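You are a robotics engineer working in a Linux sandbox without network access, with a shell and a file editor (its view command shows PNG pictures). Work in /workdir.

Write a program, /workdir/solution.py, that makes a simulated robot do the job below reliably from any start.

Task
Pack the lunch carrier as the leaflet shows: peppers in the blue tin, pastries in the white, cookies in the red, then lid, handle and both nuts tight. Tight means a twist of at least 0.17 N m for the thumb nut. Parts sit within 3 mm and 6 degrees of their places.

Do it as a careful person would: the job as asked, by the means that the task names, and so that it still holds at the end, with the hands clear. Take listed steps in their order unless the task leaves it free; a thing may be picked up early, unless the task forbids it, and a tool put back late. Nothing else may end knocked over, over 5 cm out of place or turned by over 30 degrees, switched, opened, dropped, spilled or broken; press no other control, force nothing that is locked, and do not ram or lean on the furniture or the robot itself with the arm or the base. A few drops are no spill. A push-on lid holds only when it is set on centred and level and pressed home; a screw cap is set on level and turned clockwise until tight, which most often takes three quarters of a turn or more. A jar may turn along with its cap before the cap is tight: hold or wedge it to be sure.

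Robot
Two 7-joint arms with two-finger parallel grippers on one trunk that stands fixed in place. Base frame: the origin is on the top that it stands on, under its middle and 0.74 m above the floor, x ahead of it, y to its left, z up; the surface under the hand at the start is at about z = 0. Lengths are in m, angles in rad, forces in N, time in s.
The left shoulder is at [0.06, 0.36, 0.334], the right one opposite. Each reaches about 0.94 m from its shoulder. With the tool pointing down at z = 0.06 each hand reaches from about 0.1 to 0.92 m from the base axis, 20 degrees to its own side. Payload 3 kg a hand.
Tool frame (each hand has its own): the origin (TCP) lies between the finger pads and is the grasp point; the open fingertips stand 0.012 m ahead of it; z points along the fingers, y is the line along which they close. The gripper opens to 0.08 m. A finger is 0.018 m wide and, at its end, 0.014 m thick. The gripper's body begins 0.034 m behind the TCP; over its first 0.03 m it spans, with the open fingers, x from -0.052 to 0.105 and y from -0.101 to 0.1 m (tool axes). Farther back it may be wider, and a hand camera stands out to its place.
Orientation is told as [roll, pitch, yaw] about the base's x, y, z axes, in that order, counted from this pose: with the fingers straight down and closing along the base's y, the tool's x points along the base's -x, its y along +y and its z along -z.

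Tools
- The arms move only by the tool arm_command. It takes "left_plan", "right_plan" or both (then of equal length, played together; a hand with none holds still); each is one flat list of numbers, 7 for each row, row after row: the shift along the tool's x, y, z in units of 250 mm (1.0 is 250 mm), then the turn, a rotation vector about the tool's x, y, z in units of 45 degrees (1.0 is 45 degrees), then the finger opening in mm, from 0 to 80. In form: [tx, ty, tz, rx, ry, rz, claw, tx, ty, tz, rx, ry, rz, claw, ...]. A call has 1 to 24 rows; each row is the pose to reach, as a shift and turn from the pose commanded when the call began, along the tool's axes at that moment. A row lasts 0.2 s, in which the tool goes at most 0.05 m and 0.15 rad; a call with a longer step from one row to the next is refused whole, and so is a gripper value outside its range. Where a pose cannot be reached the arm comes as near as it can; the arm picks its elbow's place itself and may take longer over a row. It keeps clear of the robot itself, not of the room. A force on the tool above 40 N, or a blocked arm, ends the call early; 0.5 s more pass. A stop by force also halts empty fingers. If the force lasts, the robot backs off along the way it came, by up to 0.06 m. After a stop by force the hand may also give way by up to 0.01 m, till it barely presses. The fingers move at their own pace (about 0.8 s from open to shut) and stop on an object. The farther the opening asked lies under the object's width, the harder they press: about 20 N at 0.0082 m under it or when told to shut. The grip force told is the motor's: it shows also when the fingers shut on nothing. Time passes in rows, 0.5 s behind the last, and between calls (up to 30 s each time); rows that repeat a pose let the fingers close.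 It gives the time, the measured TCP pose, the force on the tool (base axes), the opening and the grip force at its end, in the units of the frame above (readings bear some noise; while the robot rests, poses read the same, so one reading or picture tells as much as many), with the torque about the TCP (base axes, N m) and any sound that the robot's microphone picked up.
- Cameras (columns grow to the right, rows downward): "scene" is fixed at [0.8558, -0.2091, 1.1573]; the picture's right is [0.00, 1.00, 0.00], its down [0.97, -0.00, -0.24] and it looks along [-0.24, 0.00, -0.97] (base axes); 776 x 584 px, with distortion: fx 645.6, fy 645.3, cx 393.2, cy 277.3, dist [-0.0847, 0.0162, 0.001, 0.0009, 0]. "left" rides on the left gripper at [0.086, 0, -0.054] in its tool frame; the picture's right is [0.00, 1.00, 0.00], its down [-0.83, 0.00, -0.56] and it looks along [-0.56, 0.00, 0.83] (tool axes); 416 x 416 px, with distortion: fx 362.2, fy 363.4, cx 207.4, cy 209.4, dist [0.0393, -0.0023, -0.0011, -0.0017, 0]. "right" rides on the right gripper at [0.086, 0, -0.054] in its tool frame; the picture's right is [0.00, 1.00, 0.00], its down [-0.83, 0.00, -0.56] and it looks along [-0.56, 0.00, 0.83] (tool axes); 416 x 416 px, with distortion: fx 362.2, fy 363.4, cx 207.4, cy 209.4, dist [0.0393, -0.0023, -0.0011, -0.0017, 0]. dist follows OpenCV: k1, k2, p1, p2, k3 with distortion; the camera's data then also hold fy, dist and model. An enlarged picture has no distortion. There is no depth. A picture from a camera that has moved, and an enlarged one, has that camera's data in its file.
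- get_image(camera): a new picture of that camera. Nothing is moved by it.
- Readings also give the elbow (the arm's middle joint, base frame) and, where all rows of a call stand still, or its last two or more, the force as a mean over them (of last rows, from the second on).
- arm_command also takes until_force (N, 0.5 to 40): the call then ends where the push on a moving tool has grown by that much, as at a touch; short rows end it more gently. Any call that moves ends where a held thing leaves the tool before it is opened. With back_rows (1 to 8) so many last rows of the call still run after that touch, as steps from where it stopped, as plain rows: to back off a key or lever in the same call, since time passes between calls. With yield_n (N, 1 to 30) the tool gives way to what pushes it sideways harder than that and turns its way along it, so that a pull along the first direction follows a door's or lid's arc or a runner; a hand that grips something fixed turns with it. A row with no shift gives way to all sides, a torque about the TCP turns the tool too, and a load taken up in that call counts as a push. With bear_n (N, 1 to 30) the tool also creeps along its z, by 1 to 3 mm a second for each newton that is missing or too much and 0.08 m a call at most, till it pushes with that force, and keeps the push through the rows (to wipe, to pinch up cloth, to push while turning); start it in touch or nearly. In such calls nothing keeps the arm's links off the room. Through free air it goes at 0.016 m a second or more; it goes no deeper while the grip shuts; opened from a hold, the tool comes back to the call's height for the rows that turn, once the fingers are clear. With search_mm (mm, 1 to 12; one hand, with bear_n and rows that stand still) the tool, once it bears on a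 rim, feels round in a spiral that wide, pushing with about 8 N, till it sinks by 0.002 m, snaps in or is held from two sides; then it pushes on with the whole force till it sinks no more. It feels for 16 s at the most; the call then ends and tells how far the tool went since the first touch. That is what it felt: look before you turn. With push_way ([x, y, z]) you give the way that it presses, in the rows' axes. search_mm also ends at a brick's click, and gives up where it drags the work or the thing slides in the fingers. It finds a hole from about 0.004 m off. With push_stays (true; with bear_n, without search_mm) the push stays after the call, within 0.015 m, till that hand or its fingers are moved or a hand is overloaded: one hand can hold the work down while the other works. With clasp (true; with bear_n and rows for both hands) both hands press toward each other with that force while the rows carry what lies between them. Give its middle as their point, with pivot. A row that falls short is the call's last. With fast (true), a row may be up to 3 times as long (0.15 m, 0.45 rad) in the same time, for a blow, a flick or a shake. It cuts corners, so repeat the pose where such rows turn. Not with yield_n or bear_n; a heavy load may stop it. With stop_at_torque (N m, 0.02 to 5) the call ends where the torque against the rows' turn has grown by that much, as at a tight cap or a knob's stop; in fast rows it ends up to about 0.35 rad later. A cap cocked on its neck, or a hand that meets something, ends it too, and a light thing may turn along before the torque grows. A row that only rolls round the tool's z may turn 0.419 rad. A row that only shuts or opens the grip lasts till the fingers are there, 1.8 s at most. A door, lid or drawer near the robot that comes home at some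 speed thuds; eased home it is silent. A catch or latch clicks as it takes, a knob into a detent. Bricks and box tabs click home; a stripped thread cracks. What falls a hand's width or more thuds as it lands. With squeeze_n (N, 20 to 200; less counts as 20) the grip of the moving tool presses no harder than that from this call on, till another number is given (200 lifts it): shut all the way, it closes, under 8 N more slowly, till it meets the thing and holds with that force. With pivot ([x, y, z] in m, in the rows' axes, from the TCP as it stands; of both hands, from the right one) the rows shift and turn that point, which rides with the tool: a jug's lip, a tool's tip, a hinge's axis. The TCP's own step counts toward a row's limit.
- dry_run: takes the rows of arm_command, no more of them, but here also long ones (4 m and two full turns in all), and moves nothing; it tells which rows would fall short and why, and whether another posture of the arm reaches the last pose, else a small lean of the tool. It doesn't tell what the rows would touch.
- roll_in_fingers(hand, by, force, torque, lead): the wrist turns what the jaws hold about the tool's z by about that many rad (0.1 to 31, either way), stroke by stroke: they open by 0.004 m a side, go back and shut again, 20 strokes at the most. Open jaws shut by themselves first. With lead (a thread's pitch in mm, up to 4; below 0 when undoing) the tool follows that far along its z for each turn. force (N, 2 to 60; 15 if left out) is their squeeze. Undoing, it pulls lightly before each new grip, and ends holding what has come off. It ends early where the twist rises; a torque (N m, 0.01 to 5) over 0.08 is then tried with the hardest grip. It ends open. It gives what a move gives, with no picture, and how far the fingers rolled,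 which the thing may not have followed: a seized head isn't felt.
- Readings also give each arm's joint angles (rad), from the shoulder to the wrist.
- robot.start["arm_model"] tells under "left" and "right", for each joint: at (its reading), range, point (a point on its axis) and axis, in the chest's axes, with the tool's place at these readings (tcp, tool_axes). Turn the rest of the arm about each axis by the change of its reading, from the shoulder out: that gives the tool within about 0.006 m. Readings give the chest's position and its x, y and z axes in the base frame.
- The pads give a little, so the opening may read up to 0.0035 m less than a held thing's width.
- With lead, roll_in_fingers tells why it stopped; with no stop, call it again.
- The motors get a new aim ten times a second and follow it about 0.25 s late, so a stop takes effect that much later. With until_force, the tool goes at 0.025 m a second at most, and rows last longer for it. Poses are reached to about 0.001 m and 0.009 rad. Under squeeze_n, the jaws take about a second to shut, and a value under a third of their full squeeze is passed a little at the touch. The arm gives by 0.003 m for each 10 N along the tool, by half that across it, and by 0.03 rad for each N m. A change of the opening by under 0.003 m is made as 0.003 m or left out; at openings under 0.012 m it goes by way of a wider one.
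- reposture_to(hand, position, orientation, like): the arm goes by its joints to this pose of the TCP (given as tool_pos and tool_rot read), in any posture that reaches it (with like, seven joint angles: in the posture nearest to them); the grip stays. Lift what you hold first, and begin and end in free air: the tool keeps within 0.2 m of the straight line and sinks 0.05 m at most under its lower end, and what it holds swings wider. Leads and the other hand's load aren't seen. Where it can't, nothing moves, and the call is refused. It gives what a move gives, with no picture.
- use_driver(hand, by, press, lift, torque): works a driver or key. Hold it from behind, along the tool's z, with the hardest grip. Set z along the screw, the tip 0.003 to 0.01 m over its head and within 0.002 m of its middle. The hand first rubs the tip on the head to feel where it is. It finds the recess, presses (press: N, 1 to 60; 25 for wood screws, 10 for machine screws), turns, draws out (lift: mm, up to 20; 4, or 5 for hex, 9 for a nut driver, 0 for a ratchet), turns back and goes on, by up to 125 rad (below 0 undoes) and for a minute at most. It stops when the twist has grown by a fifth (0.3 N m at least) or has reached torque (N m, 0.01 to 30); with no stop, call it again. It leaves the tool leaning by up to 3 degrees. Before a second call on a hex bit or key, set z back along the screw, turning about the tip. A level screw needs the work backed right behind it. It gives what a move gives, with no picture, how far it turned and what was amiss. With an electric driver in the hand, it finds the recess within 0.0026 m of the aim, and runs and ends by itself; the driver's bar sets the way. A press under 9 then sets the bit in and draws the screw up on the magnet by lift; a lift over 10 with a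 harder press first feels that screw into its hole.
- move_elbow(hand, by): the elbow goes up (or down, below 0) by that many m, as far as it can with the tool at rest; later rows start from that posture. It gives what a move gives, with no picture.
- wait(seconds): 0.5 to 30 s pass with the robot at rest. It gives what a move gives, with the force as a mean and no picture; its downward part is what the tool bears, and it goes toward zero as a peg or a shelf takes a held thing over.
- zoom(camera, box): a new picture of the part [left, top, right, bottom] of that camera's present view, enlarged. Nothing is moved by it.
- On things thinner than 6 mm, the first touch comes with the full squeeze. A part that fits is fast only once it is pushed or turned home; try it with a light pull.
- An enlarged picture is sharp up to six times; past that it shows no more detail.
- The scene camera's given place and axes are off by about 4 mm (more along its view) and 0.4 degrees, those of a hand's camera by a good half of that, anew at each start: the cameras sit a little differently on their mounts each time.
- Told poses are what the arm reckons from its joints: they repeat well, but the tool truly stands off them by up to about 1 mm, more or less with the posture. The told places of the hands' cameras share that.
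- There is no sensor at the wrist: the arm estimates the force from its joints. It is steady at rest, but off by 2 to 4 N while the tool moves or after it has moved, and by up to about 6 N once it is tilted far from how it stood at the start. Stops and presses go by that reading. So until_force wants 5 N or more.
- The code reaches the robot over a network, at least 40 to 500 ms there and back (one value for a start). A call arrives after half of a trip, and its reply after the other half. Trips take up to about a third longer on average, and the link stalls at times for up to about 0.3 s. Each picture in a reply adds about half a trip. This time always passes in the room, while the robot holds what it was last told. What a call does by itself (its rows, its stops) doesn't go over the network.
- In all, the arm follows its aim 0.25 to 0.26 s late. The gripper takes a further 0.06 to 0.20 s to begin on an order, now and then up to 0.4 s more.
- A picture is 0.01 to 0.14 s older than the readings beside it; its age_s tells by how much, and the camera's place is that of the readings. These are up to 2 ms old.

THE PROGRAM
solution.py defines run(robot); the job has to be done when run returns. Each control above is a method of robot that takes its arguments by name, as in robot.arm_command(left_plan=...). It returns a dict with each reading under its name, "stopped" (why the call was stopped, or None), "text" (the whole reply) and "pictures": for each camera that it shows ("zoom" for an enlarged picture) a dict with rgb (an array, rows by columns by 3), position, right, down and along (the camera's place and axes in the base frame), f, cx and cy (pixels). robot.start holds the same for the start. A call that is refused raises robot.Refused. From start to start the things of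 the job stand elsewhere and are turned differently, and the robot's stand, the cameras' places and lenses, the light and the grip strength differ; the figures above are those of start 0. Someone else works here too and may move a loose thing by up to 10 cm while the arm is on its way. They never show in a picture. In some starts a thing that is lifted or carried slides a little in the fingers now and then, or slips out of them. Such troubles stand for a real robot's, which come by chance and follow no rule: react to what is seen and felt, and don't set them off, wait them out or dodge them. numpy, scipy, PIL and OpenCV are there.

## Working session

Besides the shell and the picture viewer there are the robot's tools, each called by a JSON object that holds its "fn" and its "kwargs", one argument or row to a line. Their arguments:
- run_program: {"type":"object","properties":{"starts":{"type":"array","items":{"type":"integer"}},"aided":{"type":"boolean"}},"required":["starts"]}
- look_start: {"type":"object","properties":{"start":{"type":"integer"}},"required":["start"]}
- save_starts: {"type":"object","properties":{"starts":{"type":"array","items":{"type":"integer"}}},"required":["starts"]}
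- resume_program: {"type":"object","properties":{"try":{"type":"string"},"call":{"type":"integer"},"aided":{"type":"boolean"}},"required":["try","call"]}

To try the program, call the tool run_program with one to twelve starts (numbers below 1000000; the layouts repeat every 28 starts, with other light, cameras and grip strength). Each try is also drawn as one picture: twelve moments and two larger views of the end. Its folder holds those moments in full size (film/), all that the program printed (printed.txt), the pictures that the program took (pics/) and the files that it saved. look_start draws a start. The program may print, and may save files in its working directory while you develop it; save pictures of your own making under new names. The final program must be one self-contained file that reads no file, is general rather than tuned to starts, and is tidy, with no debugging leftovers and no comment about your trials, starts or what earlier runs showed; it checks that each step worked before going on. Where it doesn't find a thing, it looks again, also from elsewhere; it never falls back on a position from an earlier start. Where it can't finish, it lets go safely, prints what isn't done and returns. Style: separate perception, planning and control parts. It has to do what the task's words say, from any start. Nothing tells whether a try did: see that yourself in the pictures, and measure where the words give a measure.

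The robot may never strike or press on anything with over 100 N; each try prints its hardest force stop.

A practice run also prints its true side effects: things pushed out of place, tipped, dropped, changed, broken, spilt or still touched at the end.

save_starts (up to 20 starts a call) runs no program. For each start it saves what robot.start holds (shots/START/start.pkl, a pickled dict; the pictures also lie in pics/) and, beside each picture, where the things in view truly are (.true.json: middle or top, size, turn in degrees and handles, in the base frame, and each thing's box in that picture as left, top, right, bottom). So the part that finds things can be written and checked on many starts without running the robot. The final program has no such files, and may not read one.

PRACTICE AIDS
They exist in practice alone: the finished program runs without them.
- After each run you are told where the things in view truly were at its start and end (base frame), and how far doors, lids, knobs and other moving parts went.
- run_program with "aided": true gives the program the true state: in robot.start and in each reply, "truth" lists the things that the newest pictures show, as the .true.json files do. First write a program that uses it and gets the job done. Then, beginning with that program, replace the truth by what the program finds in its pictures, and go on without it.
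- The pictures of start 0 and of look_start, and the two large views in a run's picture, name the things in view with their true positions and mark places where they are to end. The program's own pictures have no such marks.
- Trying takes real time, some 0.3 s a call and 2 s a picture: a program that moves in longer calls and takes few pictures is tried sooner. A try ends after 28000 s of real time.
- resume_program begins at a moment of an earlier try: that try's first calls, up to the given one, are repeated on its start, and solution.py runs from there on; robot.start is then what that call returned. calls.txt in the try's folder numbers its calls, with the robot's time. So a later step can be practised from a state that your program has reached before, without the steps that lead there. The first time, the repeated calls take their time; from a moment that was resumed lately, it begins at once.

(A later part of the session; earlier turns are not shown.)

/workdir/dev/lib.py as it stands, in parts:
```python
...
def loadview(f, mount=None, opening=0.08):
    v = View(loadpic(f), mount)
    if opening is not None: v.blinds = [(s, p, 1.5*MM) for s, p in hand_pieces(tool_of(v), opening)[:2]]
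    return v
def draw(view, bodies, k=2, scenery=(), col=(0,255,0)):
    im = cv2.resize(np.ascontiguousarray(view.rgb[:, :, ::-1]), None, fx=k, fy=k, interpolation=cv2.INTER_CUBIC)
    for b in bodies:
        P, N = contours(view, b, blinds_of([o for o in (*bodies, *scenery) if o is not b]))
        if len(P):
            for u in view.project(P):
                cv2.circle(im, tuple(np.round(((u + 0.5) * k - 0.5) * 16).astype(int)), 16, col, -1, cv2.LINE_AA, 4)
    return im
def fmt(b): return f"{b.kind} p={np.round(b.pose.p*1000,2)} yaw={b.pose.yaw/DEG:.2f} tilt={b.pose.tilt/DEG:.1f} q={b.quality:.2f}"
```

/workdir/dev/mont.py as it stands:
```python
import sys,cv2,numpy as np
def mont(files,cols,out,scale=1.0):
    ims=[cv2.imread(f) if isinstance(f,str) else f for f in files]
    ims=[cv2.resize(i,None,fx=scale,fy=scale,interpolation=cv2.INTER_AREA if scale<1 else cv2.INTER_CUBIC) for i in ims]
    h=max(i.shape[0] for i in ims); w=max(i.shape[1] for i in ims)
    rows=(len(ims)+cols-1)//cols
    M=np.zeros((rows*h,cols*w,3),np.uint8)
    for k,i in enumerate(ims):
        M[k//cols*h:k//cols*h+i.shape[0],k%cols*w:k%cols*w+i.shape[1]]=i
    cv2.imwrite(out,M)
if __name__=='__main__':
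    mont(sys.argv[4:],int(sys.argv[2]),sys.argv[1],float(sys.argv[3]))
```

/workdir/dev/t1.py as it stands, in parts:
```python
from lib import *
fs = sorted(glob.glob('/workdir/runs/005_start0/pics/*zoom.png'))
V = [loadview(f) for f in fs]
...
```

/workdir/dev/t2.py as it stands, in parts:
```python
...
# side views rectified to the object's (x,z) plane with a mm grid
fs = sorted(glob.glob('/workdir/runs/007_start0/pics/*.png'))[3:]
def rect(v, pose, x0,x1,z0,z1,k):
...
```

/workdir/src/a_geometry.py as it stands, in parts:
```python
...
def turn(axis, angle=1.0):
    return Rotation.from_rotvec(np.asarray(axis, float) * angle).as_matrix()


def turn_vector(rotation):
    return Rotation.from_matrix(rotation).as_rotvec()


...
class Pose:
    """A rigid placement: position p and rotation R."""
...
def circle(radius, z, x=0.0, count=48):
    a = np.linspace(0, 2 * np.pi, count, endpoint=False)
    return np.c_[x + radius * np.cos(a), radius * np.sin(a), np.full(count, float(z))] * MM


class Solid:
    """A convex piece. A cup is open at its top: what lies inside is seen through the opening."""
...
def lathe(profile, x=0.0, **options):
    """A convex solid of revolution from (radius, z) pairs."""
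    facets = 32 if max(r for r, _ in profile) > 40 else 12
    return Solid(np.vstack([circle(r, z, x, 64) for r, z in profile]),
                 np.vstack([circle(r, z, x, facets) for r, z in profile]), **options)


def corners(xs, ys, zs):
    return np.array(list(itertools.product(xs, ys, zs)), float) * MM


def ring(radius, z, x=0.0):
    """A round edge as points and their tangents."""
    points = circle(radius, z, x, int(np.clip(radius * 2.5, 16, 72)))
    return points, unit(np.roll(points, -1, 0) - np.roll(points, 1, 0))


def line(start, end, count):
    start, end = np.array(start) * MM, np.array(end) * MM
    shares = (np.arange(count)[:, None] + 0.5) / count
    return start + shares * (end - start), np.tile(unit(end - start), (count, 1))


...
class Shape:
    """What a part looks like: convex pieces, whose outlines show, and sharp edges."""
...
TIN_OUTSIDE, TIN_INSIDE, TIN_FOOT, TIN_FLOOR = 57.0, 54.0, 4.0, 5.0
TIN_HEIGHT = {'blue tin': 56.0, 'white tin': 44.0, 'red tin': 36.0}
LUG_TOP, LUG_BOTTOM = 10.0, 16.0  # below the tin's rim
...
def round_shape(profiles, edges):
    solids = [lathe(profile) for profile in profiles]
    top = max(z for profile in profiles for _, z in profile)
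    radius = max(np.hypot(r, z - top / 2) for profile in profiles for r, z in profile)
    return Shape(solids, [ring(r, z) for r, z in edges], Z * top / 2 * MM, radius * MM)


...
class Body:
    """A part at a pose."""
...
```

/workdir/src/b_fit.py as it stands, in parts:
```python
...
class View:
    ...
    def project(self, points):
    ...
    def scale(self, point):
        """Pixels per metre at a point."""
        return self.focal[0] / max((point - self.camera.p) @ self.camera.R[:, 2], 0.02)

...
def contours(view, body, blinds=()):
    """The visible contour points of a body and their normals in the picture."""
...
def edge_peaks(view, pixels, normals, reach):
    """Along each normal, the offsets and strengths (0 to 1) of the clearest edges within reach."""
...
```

View /workdir/v/a.png

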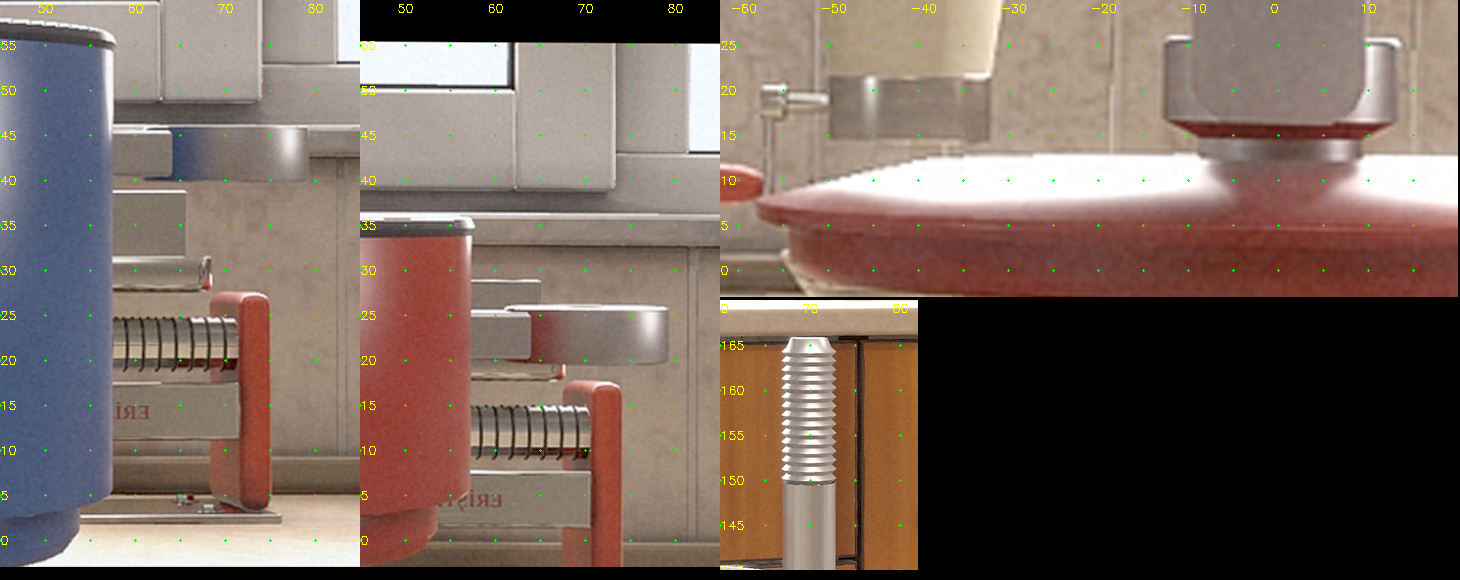

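```bash
cd /workdir/dev; cat > t3.py <<'EOF'
from lib import *
import lib
fs = sorted(glob.glob('/workdir/runs/005_start0/pics/*zoom.png'))
V = [loadview(f) for f in fs]
f8 = sorted(glob.glob('/workdir/runs/008_start0/pics/*.png'))[3:]
W = [loadview(f) for f in f8]
f7 = sorted(glob.glob('/workdir/runs/007_start0/pics/*.png'))[-3:]
U = [loadview(f) for f in f7]
def B(k,x,y,z,yaw): return Body(k, Pose([x,y,z], turn(Z,yaw*DEG)))
def tin(h,p):
    solids = [lathe([(57, 5), (57, h-.3)], cup=True)]
    edges = [ring(p['in'], h-p['indz'])]
    for side in SIDES:
        solids.append(lathe([(9, h - 16), (9, h - 10)], side * 70))
        edges.append(ring(p['hr'], h - 10 - p['hz'], side * 70))
    edges.append(ring(p['fr'],p['fz']))
    for s in SIDES:
        edges.append(line((s*p['dw'],4,p['dz']),(s*p['dw'],52,p['dz']),8)); edges.append(line((s*p['dw'],-4,p['dz']),(s*p['dw'],-52,p['dz']),8))
    return Shape(solids, edges, np.array([0, 0, h - 10]) * MM, 80 * MM, round=False)
def frame(p):
    solids = [lathe([(57, 0), (57, p['h'])], cup=True)]
    edges = [ring(p['in'], p['inz'])]
    for side in SIDES:
        solids.append(Solid(corners((side * 56, side * p['tl']), (-p['tw'], p['tw']), (0, p['th']))))
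        solids.append(lathe([(p['r'], 9), (p['r'], p['top'] - 1.5), (2, p['top'])], side * 70))
    return Shape(solids, edges, np.array([0, 0, 70]) * MM, 115 * MM, round=False)
def handle(p):
    along_x = turn(Y, np.pi / 2)
    grip = np.vstack([circle(r, x, count=24) for r, x in ((p['r0'], -p['gl']), (p['r1'], -p['gm']), (p['r1'], p['gm']), (p['r0'], p['gl']))])
    solids = [Solid(corners((-p['bl'], p['bl']), (-p['bw'], p['bw']), (0, p['bh']))), Solid(grip @ along_x.T + Z * (44-p['r1']) * MM)]
    edges = []
    for side in SIDES:
        solids.append(lathe([(9, 0), (9, p['bh'])], side * 70))
        solids.append(lathe([(p['wr'], 4), (p['wr'], 31)], side * p['wx']))
        edges.append(ring(p['hr'], p['hz'], side * 70))
    return Shape(solids, edges, np.array([0, 0, 14]) * MM, 80 * MM, round=False)
def prof(p,n,pre=''): return [(p[f'{pre}r{i}'],p[f'{pre}z{i}']) for i in range(n)]
def mk(pr,pre=''):
    d={}
    for i,(r,z) in enumerate(pr): d[f'{pre}r{i}']=r; d[f'{pre}z{i}']=z
    return d
P = {'tin': dict(**{'in':54.7},indz=0,hr=3.8,hz=2,fr=54,fz=5,dw=1.2,dz=13),
 'frame': dict(h=9,**{'in':54.5},inz=9,tl=80,tw=8,th=4,r=3,top=165),
 'handle': dict(r0=6,r1=8,gl=25,gm=13,bl=62,bw=10,bh=4,wr=2.5,wx=33,hr=3.8,hz=2.5),
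 'pepper': {**mk([(13, 0), (18.2, 5), (19.6, 28), (16, 37)]), **mk([(13.6, 37), (12, 40), (4, 41)],'c')},
 'pastry': mk([(21, 0), (25, 4), (25, 14), (21, 19), (14, 21)]),
 'cookie': {**mk([(16, 0), (20, 4), (20, 10), (16, 16), (6, 19)]), **mk([(4.3, 19), (4, 21), (1, 22)],'c')},
 'lid': {**mk([(57,5),(57,7),(40,11),(12,13)]), **mk([(12.7,17),(12.7,25.5),(12,26)],'c')},
 'nut': dict(r=12.3,h=3.2)}
def build(k):
    p=P[k]
    if k=='tin':
        for n,h in TIN_HEIGHT.items(): SHAPES[n]=tin(h,p)
    elif k=='frame': SHAPES[k]=frame(p)
    elif k=='handle': SHAPES[k]=handle(p)
    elif k=='pepper': SHAPES[k]=round_shape([prof(p,4),prof(p,3,'c')],[prof(p,4)[3]])
    elif k=='pastry': SHAPES[k]=round_shape([prof(p,5)],[])
    elif k=='cookie': SHAPES[k]=round_shape([prof(p,5),prof(p,3,'c')],[])
    elif k=='lid': SHAPES[k]=round_shape([prof(p,4),prof(p,3,'c')],[prof(p,3,'c')[2]])
    elif k=='nut': SHAPES[k]=round_shape([[(p['r'],0),(p['r'],12)]],[(p['r']-.1,12),(p['h'],12)])
for k in P: build(k)
FLAT=(.01,.01,.001,.001,.001,.1)
R=[B('blue tin',.604,-.414,.008,4),B('white tin',.617,-.621,.008,69),B('red tin',.377,-.409,.008,169),B('lid',.398,-.55,.008,0),B('frame',.47,-.183,0,16)]
L=[B('pepper',.562,.189,.008,0),B('pastry',.565,.056,.008,0),B('cookie',.494,.151,.008,0),B('nut',.581,.1365,.008,0),B('handle',.409,.06,.008,91),B('frame',.47,-.183,0,16),B('cookie',.479,.059,.008,0),B('pepper',.564,-.059,.008,0)]
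RV=V[:10]+[W[1],W[3],W[5]]; LV=[V[i] for i in (12,13,16,17,18,19,20,21,22,23)]+[W[0],W[2],W[4]]+U
MD=(.003,)*3+(.006,)*3
def cal():
  for bs,vs in ((R,RV),(L,LV)):
    for reach in (6,3,2):
        fit(bs,vs,[FLAT]*len(bs),reach=reach*MM,mount_doubt=MD)
    print('mount',vs[0].mount.p*1000,turn_vector(vs[0].mount.R)/DEG, 'slips mm',np.round([np.linalg.norm(v.slip)/v.scale(bs[0].centre)*1000 for v in vs],2))
    for b in bs: print('  ',fmt(b))
cal()
for v in V[14:16]: v.mount=LV[0].mount
ly=Body('pepper',Pose([.544,.296-.0205,.0175],turn(X,-86*DEG))); fit([ly],V[14:16],[FREE]); print(fmt(ly))
sets={'tin':[(R[0],V[0:2]),(R[1],V[2:4]),(R[2],V[4:6])],'frame':[(R[4],V[8:10]+[W[3],W[5]]),(L[5],U)],'lid':[(R[3],V[6:8])],
 'handle':[(L[4],V[22:24])],'pepper':[(L[0],V[12:14]),(ly,V[14:16])],'pastry':[(L[1],V[16:18])],'cookie':[(L[2],V[18:20])],'nut':[(L[3],V[20:21])]}
def score(k):
    tot=0
    for b,vs in sets[k]:
        for v in vs:
            v.slip=SL[id(v),id(b)]
            Pn,N=contours(v,b)
            sc=v.scale(b.centre)
            o,s=edge_peaks(v,v.project(Pn),N,max(4,1.5*MM*sc))
            tot+=(s*np.exp(-.5*(o/max(.8,.3*MM*sc))**2)).max(1).mean()
    return tot
for k in P:
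    for rnd,stepv in enumerate((1,.5,.25,.25)):
        SL={}
        for b,vs in sets[k]:
            fit([b],vs,[FREE if b is ly else FLAT],reach=2*MM)
            for v in vs: SL[id(v),id(b)]=v.slip.copy()
        for n in P[k]:
            if n=='z0' and k!='lid': continue
            base=P[k][n]; res=[]
            for d in (0,-1,1,-2,2):
                P[k][n]=base+d*stepv
                try: build(k); res.append((score(k)-.002*abs(d),-abs(d),P[k][n]))
                except Exception: pass
            P[k][n]=max(res)[2]; build(k)
    print(k,{n:round(v,2) for n,v in P[k].items()},[round(b.quality,2) for b,_ in sets[k]])
cal()
ims=[draw(v,[b]) for b,v in ((R[0],V[1]),(R[4],V[9]),(L[4],V[23]),(L[0],V[13]),(ly,V[14]),(L[1],V[17]),(L[2],V[19]),(R[3],V[7]),(R[2],V[4]))]
mont(ims,3,'/workdir/v/a.png',0.62)
EOF
python3 t3.py
```

```text
mount [ 2.3127  1.8571 -0.2356] [-0.2483 -0.0534  0.163 ] slips mm [0.18 0.12 0.18 0.13 0.03 0.33 0.28 0.12 0.12 0.09 0.3  0.07 0.4 ]
   blue tin p=[ 605.63 -414.04    8.62] yaw=4.24 tilt=0.1 q=0.62
   white tin p=[ 618.6  -621.41    9.26] yaw=69.28 tilt=0.0 q=0.53
   red tin p=[ 378.47 -409.16    8.91] yaw=169.44 tilt=0.1 q=0.67
   lid p=[ 399.43 -550.45    9.79] yaw=0.02 tilt=0.0 q=0.79
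   frame p=[ 471.75 -182.78   -0.1 ] yaw=15.37 tilt=0.1 q=0.60
mount [-0.0108  0.1302  0.994 ] [-0.187   0.1358  0.1397] slips mm [0.49 0.41 0.13 0.2  0.24 0.66 0.16 0.39 0.81 0.29 0.34 0.46 0.49 0.12 0.01 0.05]
   pepper p=[561.85 190.14   7.84] yaw=-0.02 tilt=0.0 q=0.64
   pastry p=[566.02  56.93   8.82] yaw=0.05 tilt=0.0 q=0.78
   cookie p=[494.65 151.96   6.73] yaw=-0.00 tilt=0.0 q=0.78
   nut p=[582.   137.19   8.83] yaw=0.00 tilt=0.0 q=0.88
   handle p=[409.36  60.85   8.74] yaw=90.74 tilt=0.1 q=0.66
   frame p=[ 470.44 -180.48    0.4 ] yaw=15.17 tilt=0.1 q=0.59
   cookie p=[479.99  59.21   6.65] yaw=-0.01 tilt=0.0 q=0.82
   pepper p=[564.78 -58.72   9.22] yaw=-0.00 tilt=0.0 q=0.54
pepper p=[544.43 277.08  19.01] yaw=-0.80 tilt=85.7 q=0.65
tin {'in': 56.95, 'indz': 0.25, 'hr': 3.8, 'hz': 0.0, 'fr': 54.0, 'fz': 2.5, 'dw': 1.45, 'dz': 14.75} [np.float64(0.78), np.float64(0.73), np.float64(0.85)]
frame {'h': 9.5, 'in': 57.0, 'inz': 9.5, 'tl': 79.5, 'tw': 8.75, 'th': 4.0, 'r': 3.0, 'top': 166.0} [np.float64(0.67), np.float64(0.71)]
handle {'r0': 6.0, 'r1': 7.75, 'gl': 25.75, 'gm': 13.0, 'bl': 63.5, 'bw': 10.0, 'bh': 3.5, 'wr': 2.0, 'wx': 34.0, 'hr': 3.55, 'hz': 3.75} [np.float64(0.74)]
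pepper {'r0': 10.5, 'z0': 0, 'r1': 18.2, 'z1': 6.0, 'r2': 19.6, 'z2': 27.0, 'r3': 15.75, 'z3': 37.0, 'cr0': 13.6, 'cz0': 37.0, 'cr1': 12.0, 'cz1': 40.0, 'cr2': 4.0, 'cz2': 42.0} [np.float64(0.74), np.float64(0.74)]
pastry {'r0': 21.0, 'z0': 0, 'r1': 25.0, 'z1': 4.25, 'r2': 25.0, 'z2': 15.5, 'r3': 22.5, 'z3': 19.0, 'r4': 15.0, 'z4': 23.0} [np.float64(0.87)]
cookie {'r0': 16.0, 'z0': 0, 'r1': 20.0, 'z1': 4.0, 'r2': 20.0, 'z2': 7.25, 'r3': 14.0, 'z3': 16.0, 'r4': 6.25, 'z4': 20.0, 'cr0': 5.05, 'cz0': 17.0, 'cr1': 4.0, 'cz1': 21.0, 'cr2': 3.0, 'cz2': 22.0} [np.float64(0.8)]
lid {'r0': 57.0, 'z0': 6.0, 'r1': 57.0, 'z1': 7.0, 'r2': 40.0, 'z2': 11.0, 'r3': 12.0, 'z3': 13.0, 'cr0': 11.2, 'cz0': 19.5, 'cr1': 12.95, 'cz1': 25.0, 'cr2': 12.5, 'cz2': 26.0} [np.float64(0.85)]
nut {'r': 12.3, 'h': 3.2} [np.float64(0.97)]
mount [ 1.9443  1.7499 -0.2471] [-0.2996 -0.0076  0.1478] slips mm [0.13 0.05 0.2  0.11 0.08 0.14 0.21 0.09 0.14 0.06 0.12 0.21 0.1 ]
   blue tin p=[ 605.51 -414.25    8.62] yaw=4.25 tilt=0.0 q=0.75
   white tin p=[ 618.62 -621.54    9.16] yaw=69.28 tilt=0.2 q=0.73
   red tin p=[ 378.6  -409.41    8.96] yaw=169.48 tilt=0.1 q=0.84
   lid p=[ 399.49 -550.47    9.78] yaw=0.01 tilt=0.1 q=0.87
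   frame p=[ 472.04 -182.75    0.29] yaw=15.48 tilt=0.1 q=0.68
mount [ 0.5189 -0.0205  1.1612] [-0.2357  0.0612  0.1326] slips mm [0.27 0.22 0.33 0.07 0.31 0.17 0.21 0.22 0.6  0.22 0.1  0.43 0.49 0.12 0.13 0.03]
   pepper p=[562.17 190.35   7.74] yaw=-0.26 tilt=0.0 q=0.69
   pastry p=[566.08  56.9    8.58] yaw=0.18 tilt=0.1 q=0.85
   cookie p=[494.76 152.06   7.53] yaw=0.04 tilt=0.1 q=0.83
   nut p=[582.09 137.46   8.76] yaw=0.02 tilt=0.1 q=0.88
   handle p=[409.53  60.89   8.73] yaw=90.75 tilt=0.2 q=0.73
   frame p=[ 470.71 -181.22    0.86] yaw=15.07 tilt=0.1 q=0.68
   cookie p=[480.02  59.58   7.87] yaw=-0.01 tilt=0.0 q=0.76
   pepper p=[564.66 -58.7    8.01] yaw=0.01 tilt=0.0 q=0.61
```

View /workdir/v/a.png

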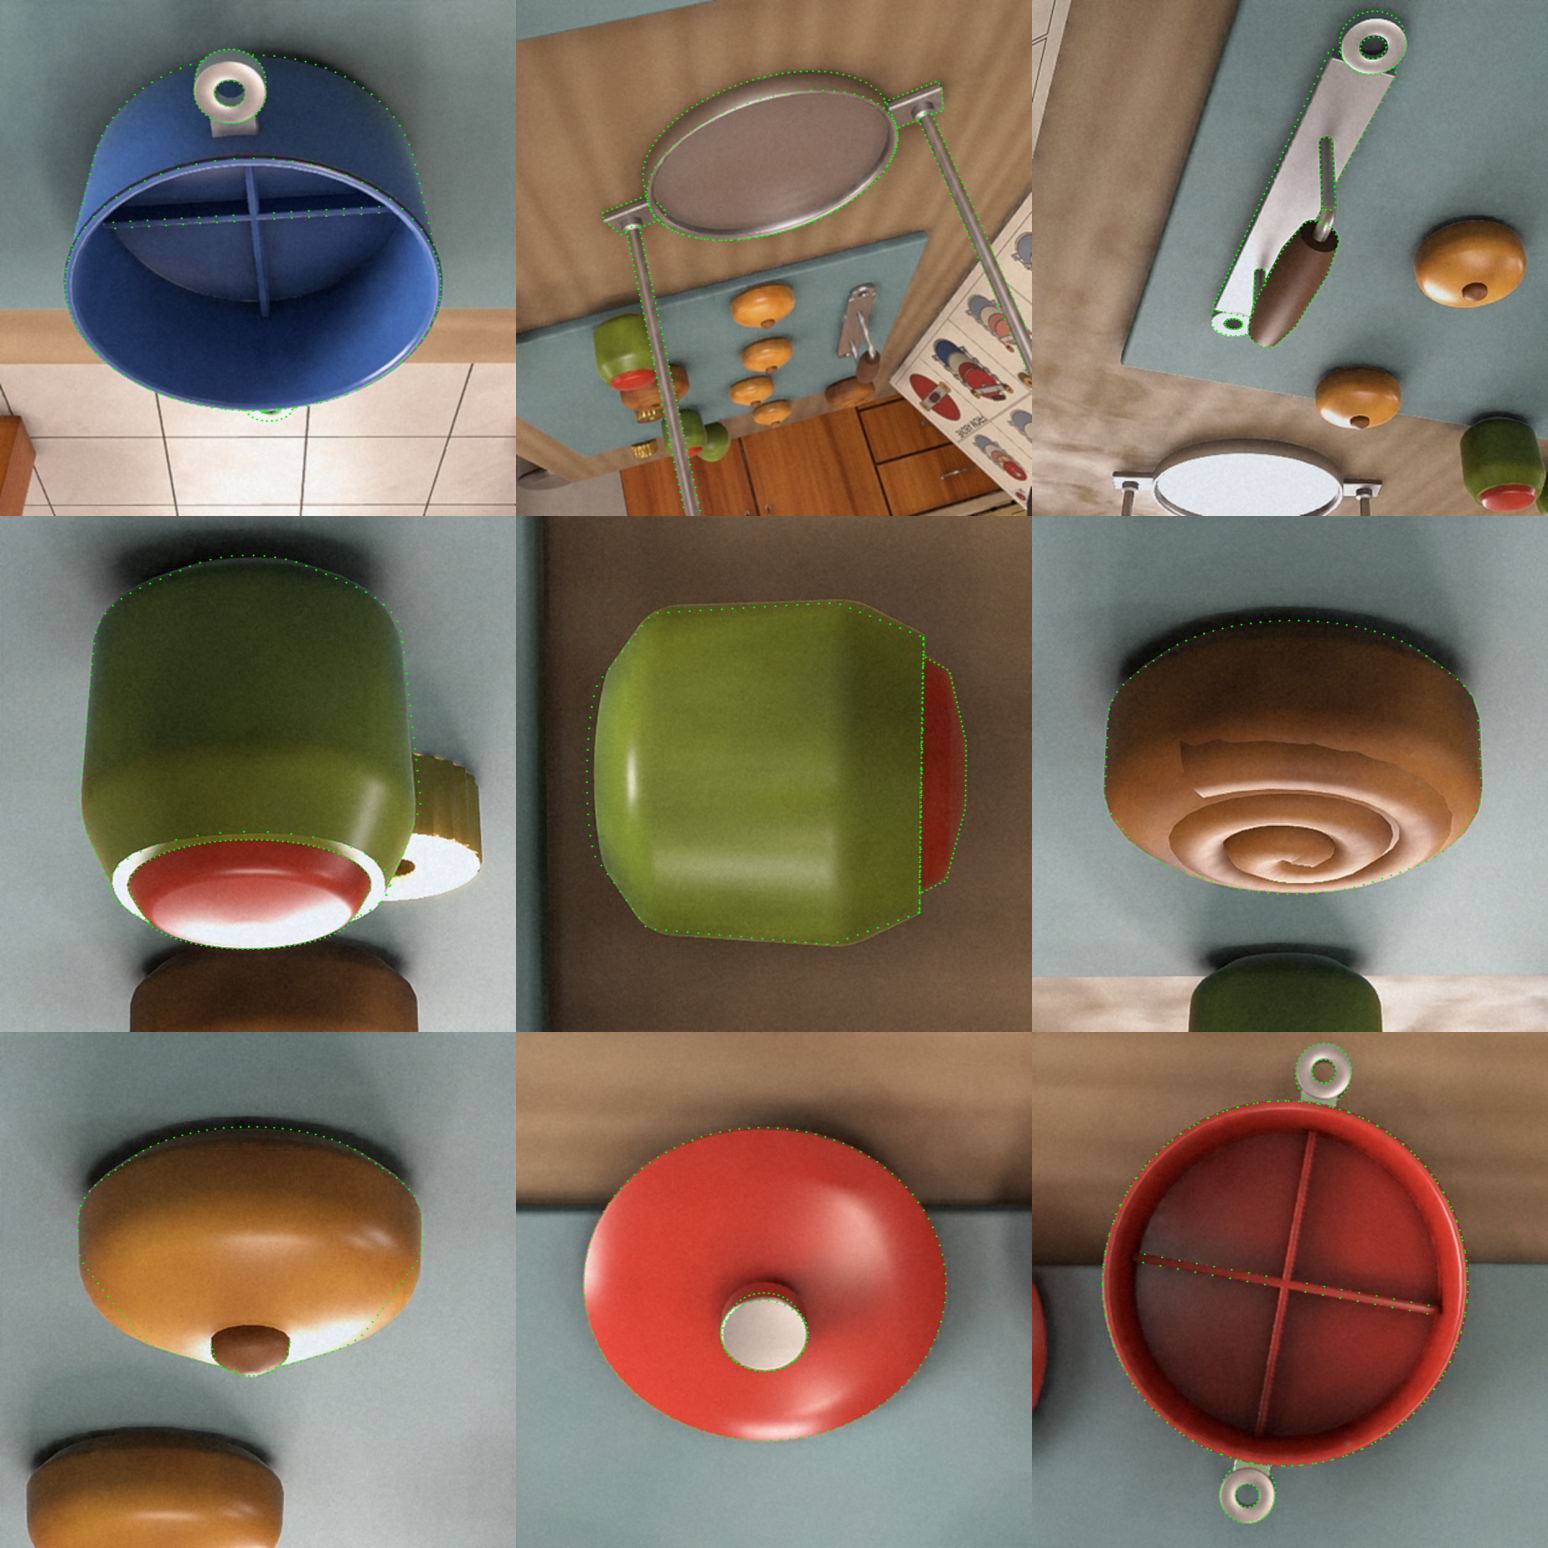

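```bash
cd /workdir; ls; ls dev src runs
```

```text
dev
pics
runs
shots
solution.py
src
start0
v
dev:
base.py
e1.py
e2.py
e3.py
e4.py
e5.py
lib.py
mont.py
t1.py
t2.py
t3.py

runs:
003_start22
004_start0
005_start0
006_start0
007_start0
008_start0
008_start10
008_start2
008_start22
008_start4
008_start8

src:
a_geometry.py
b_fit.py
```

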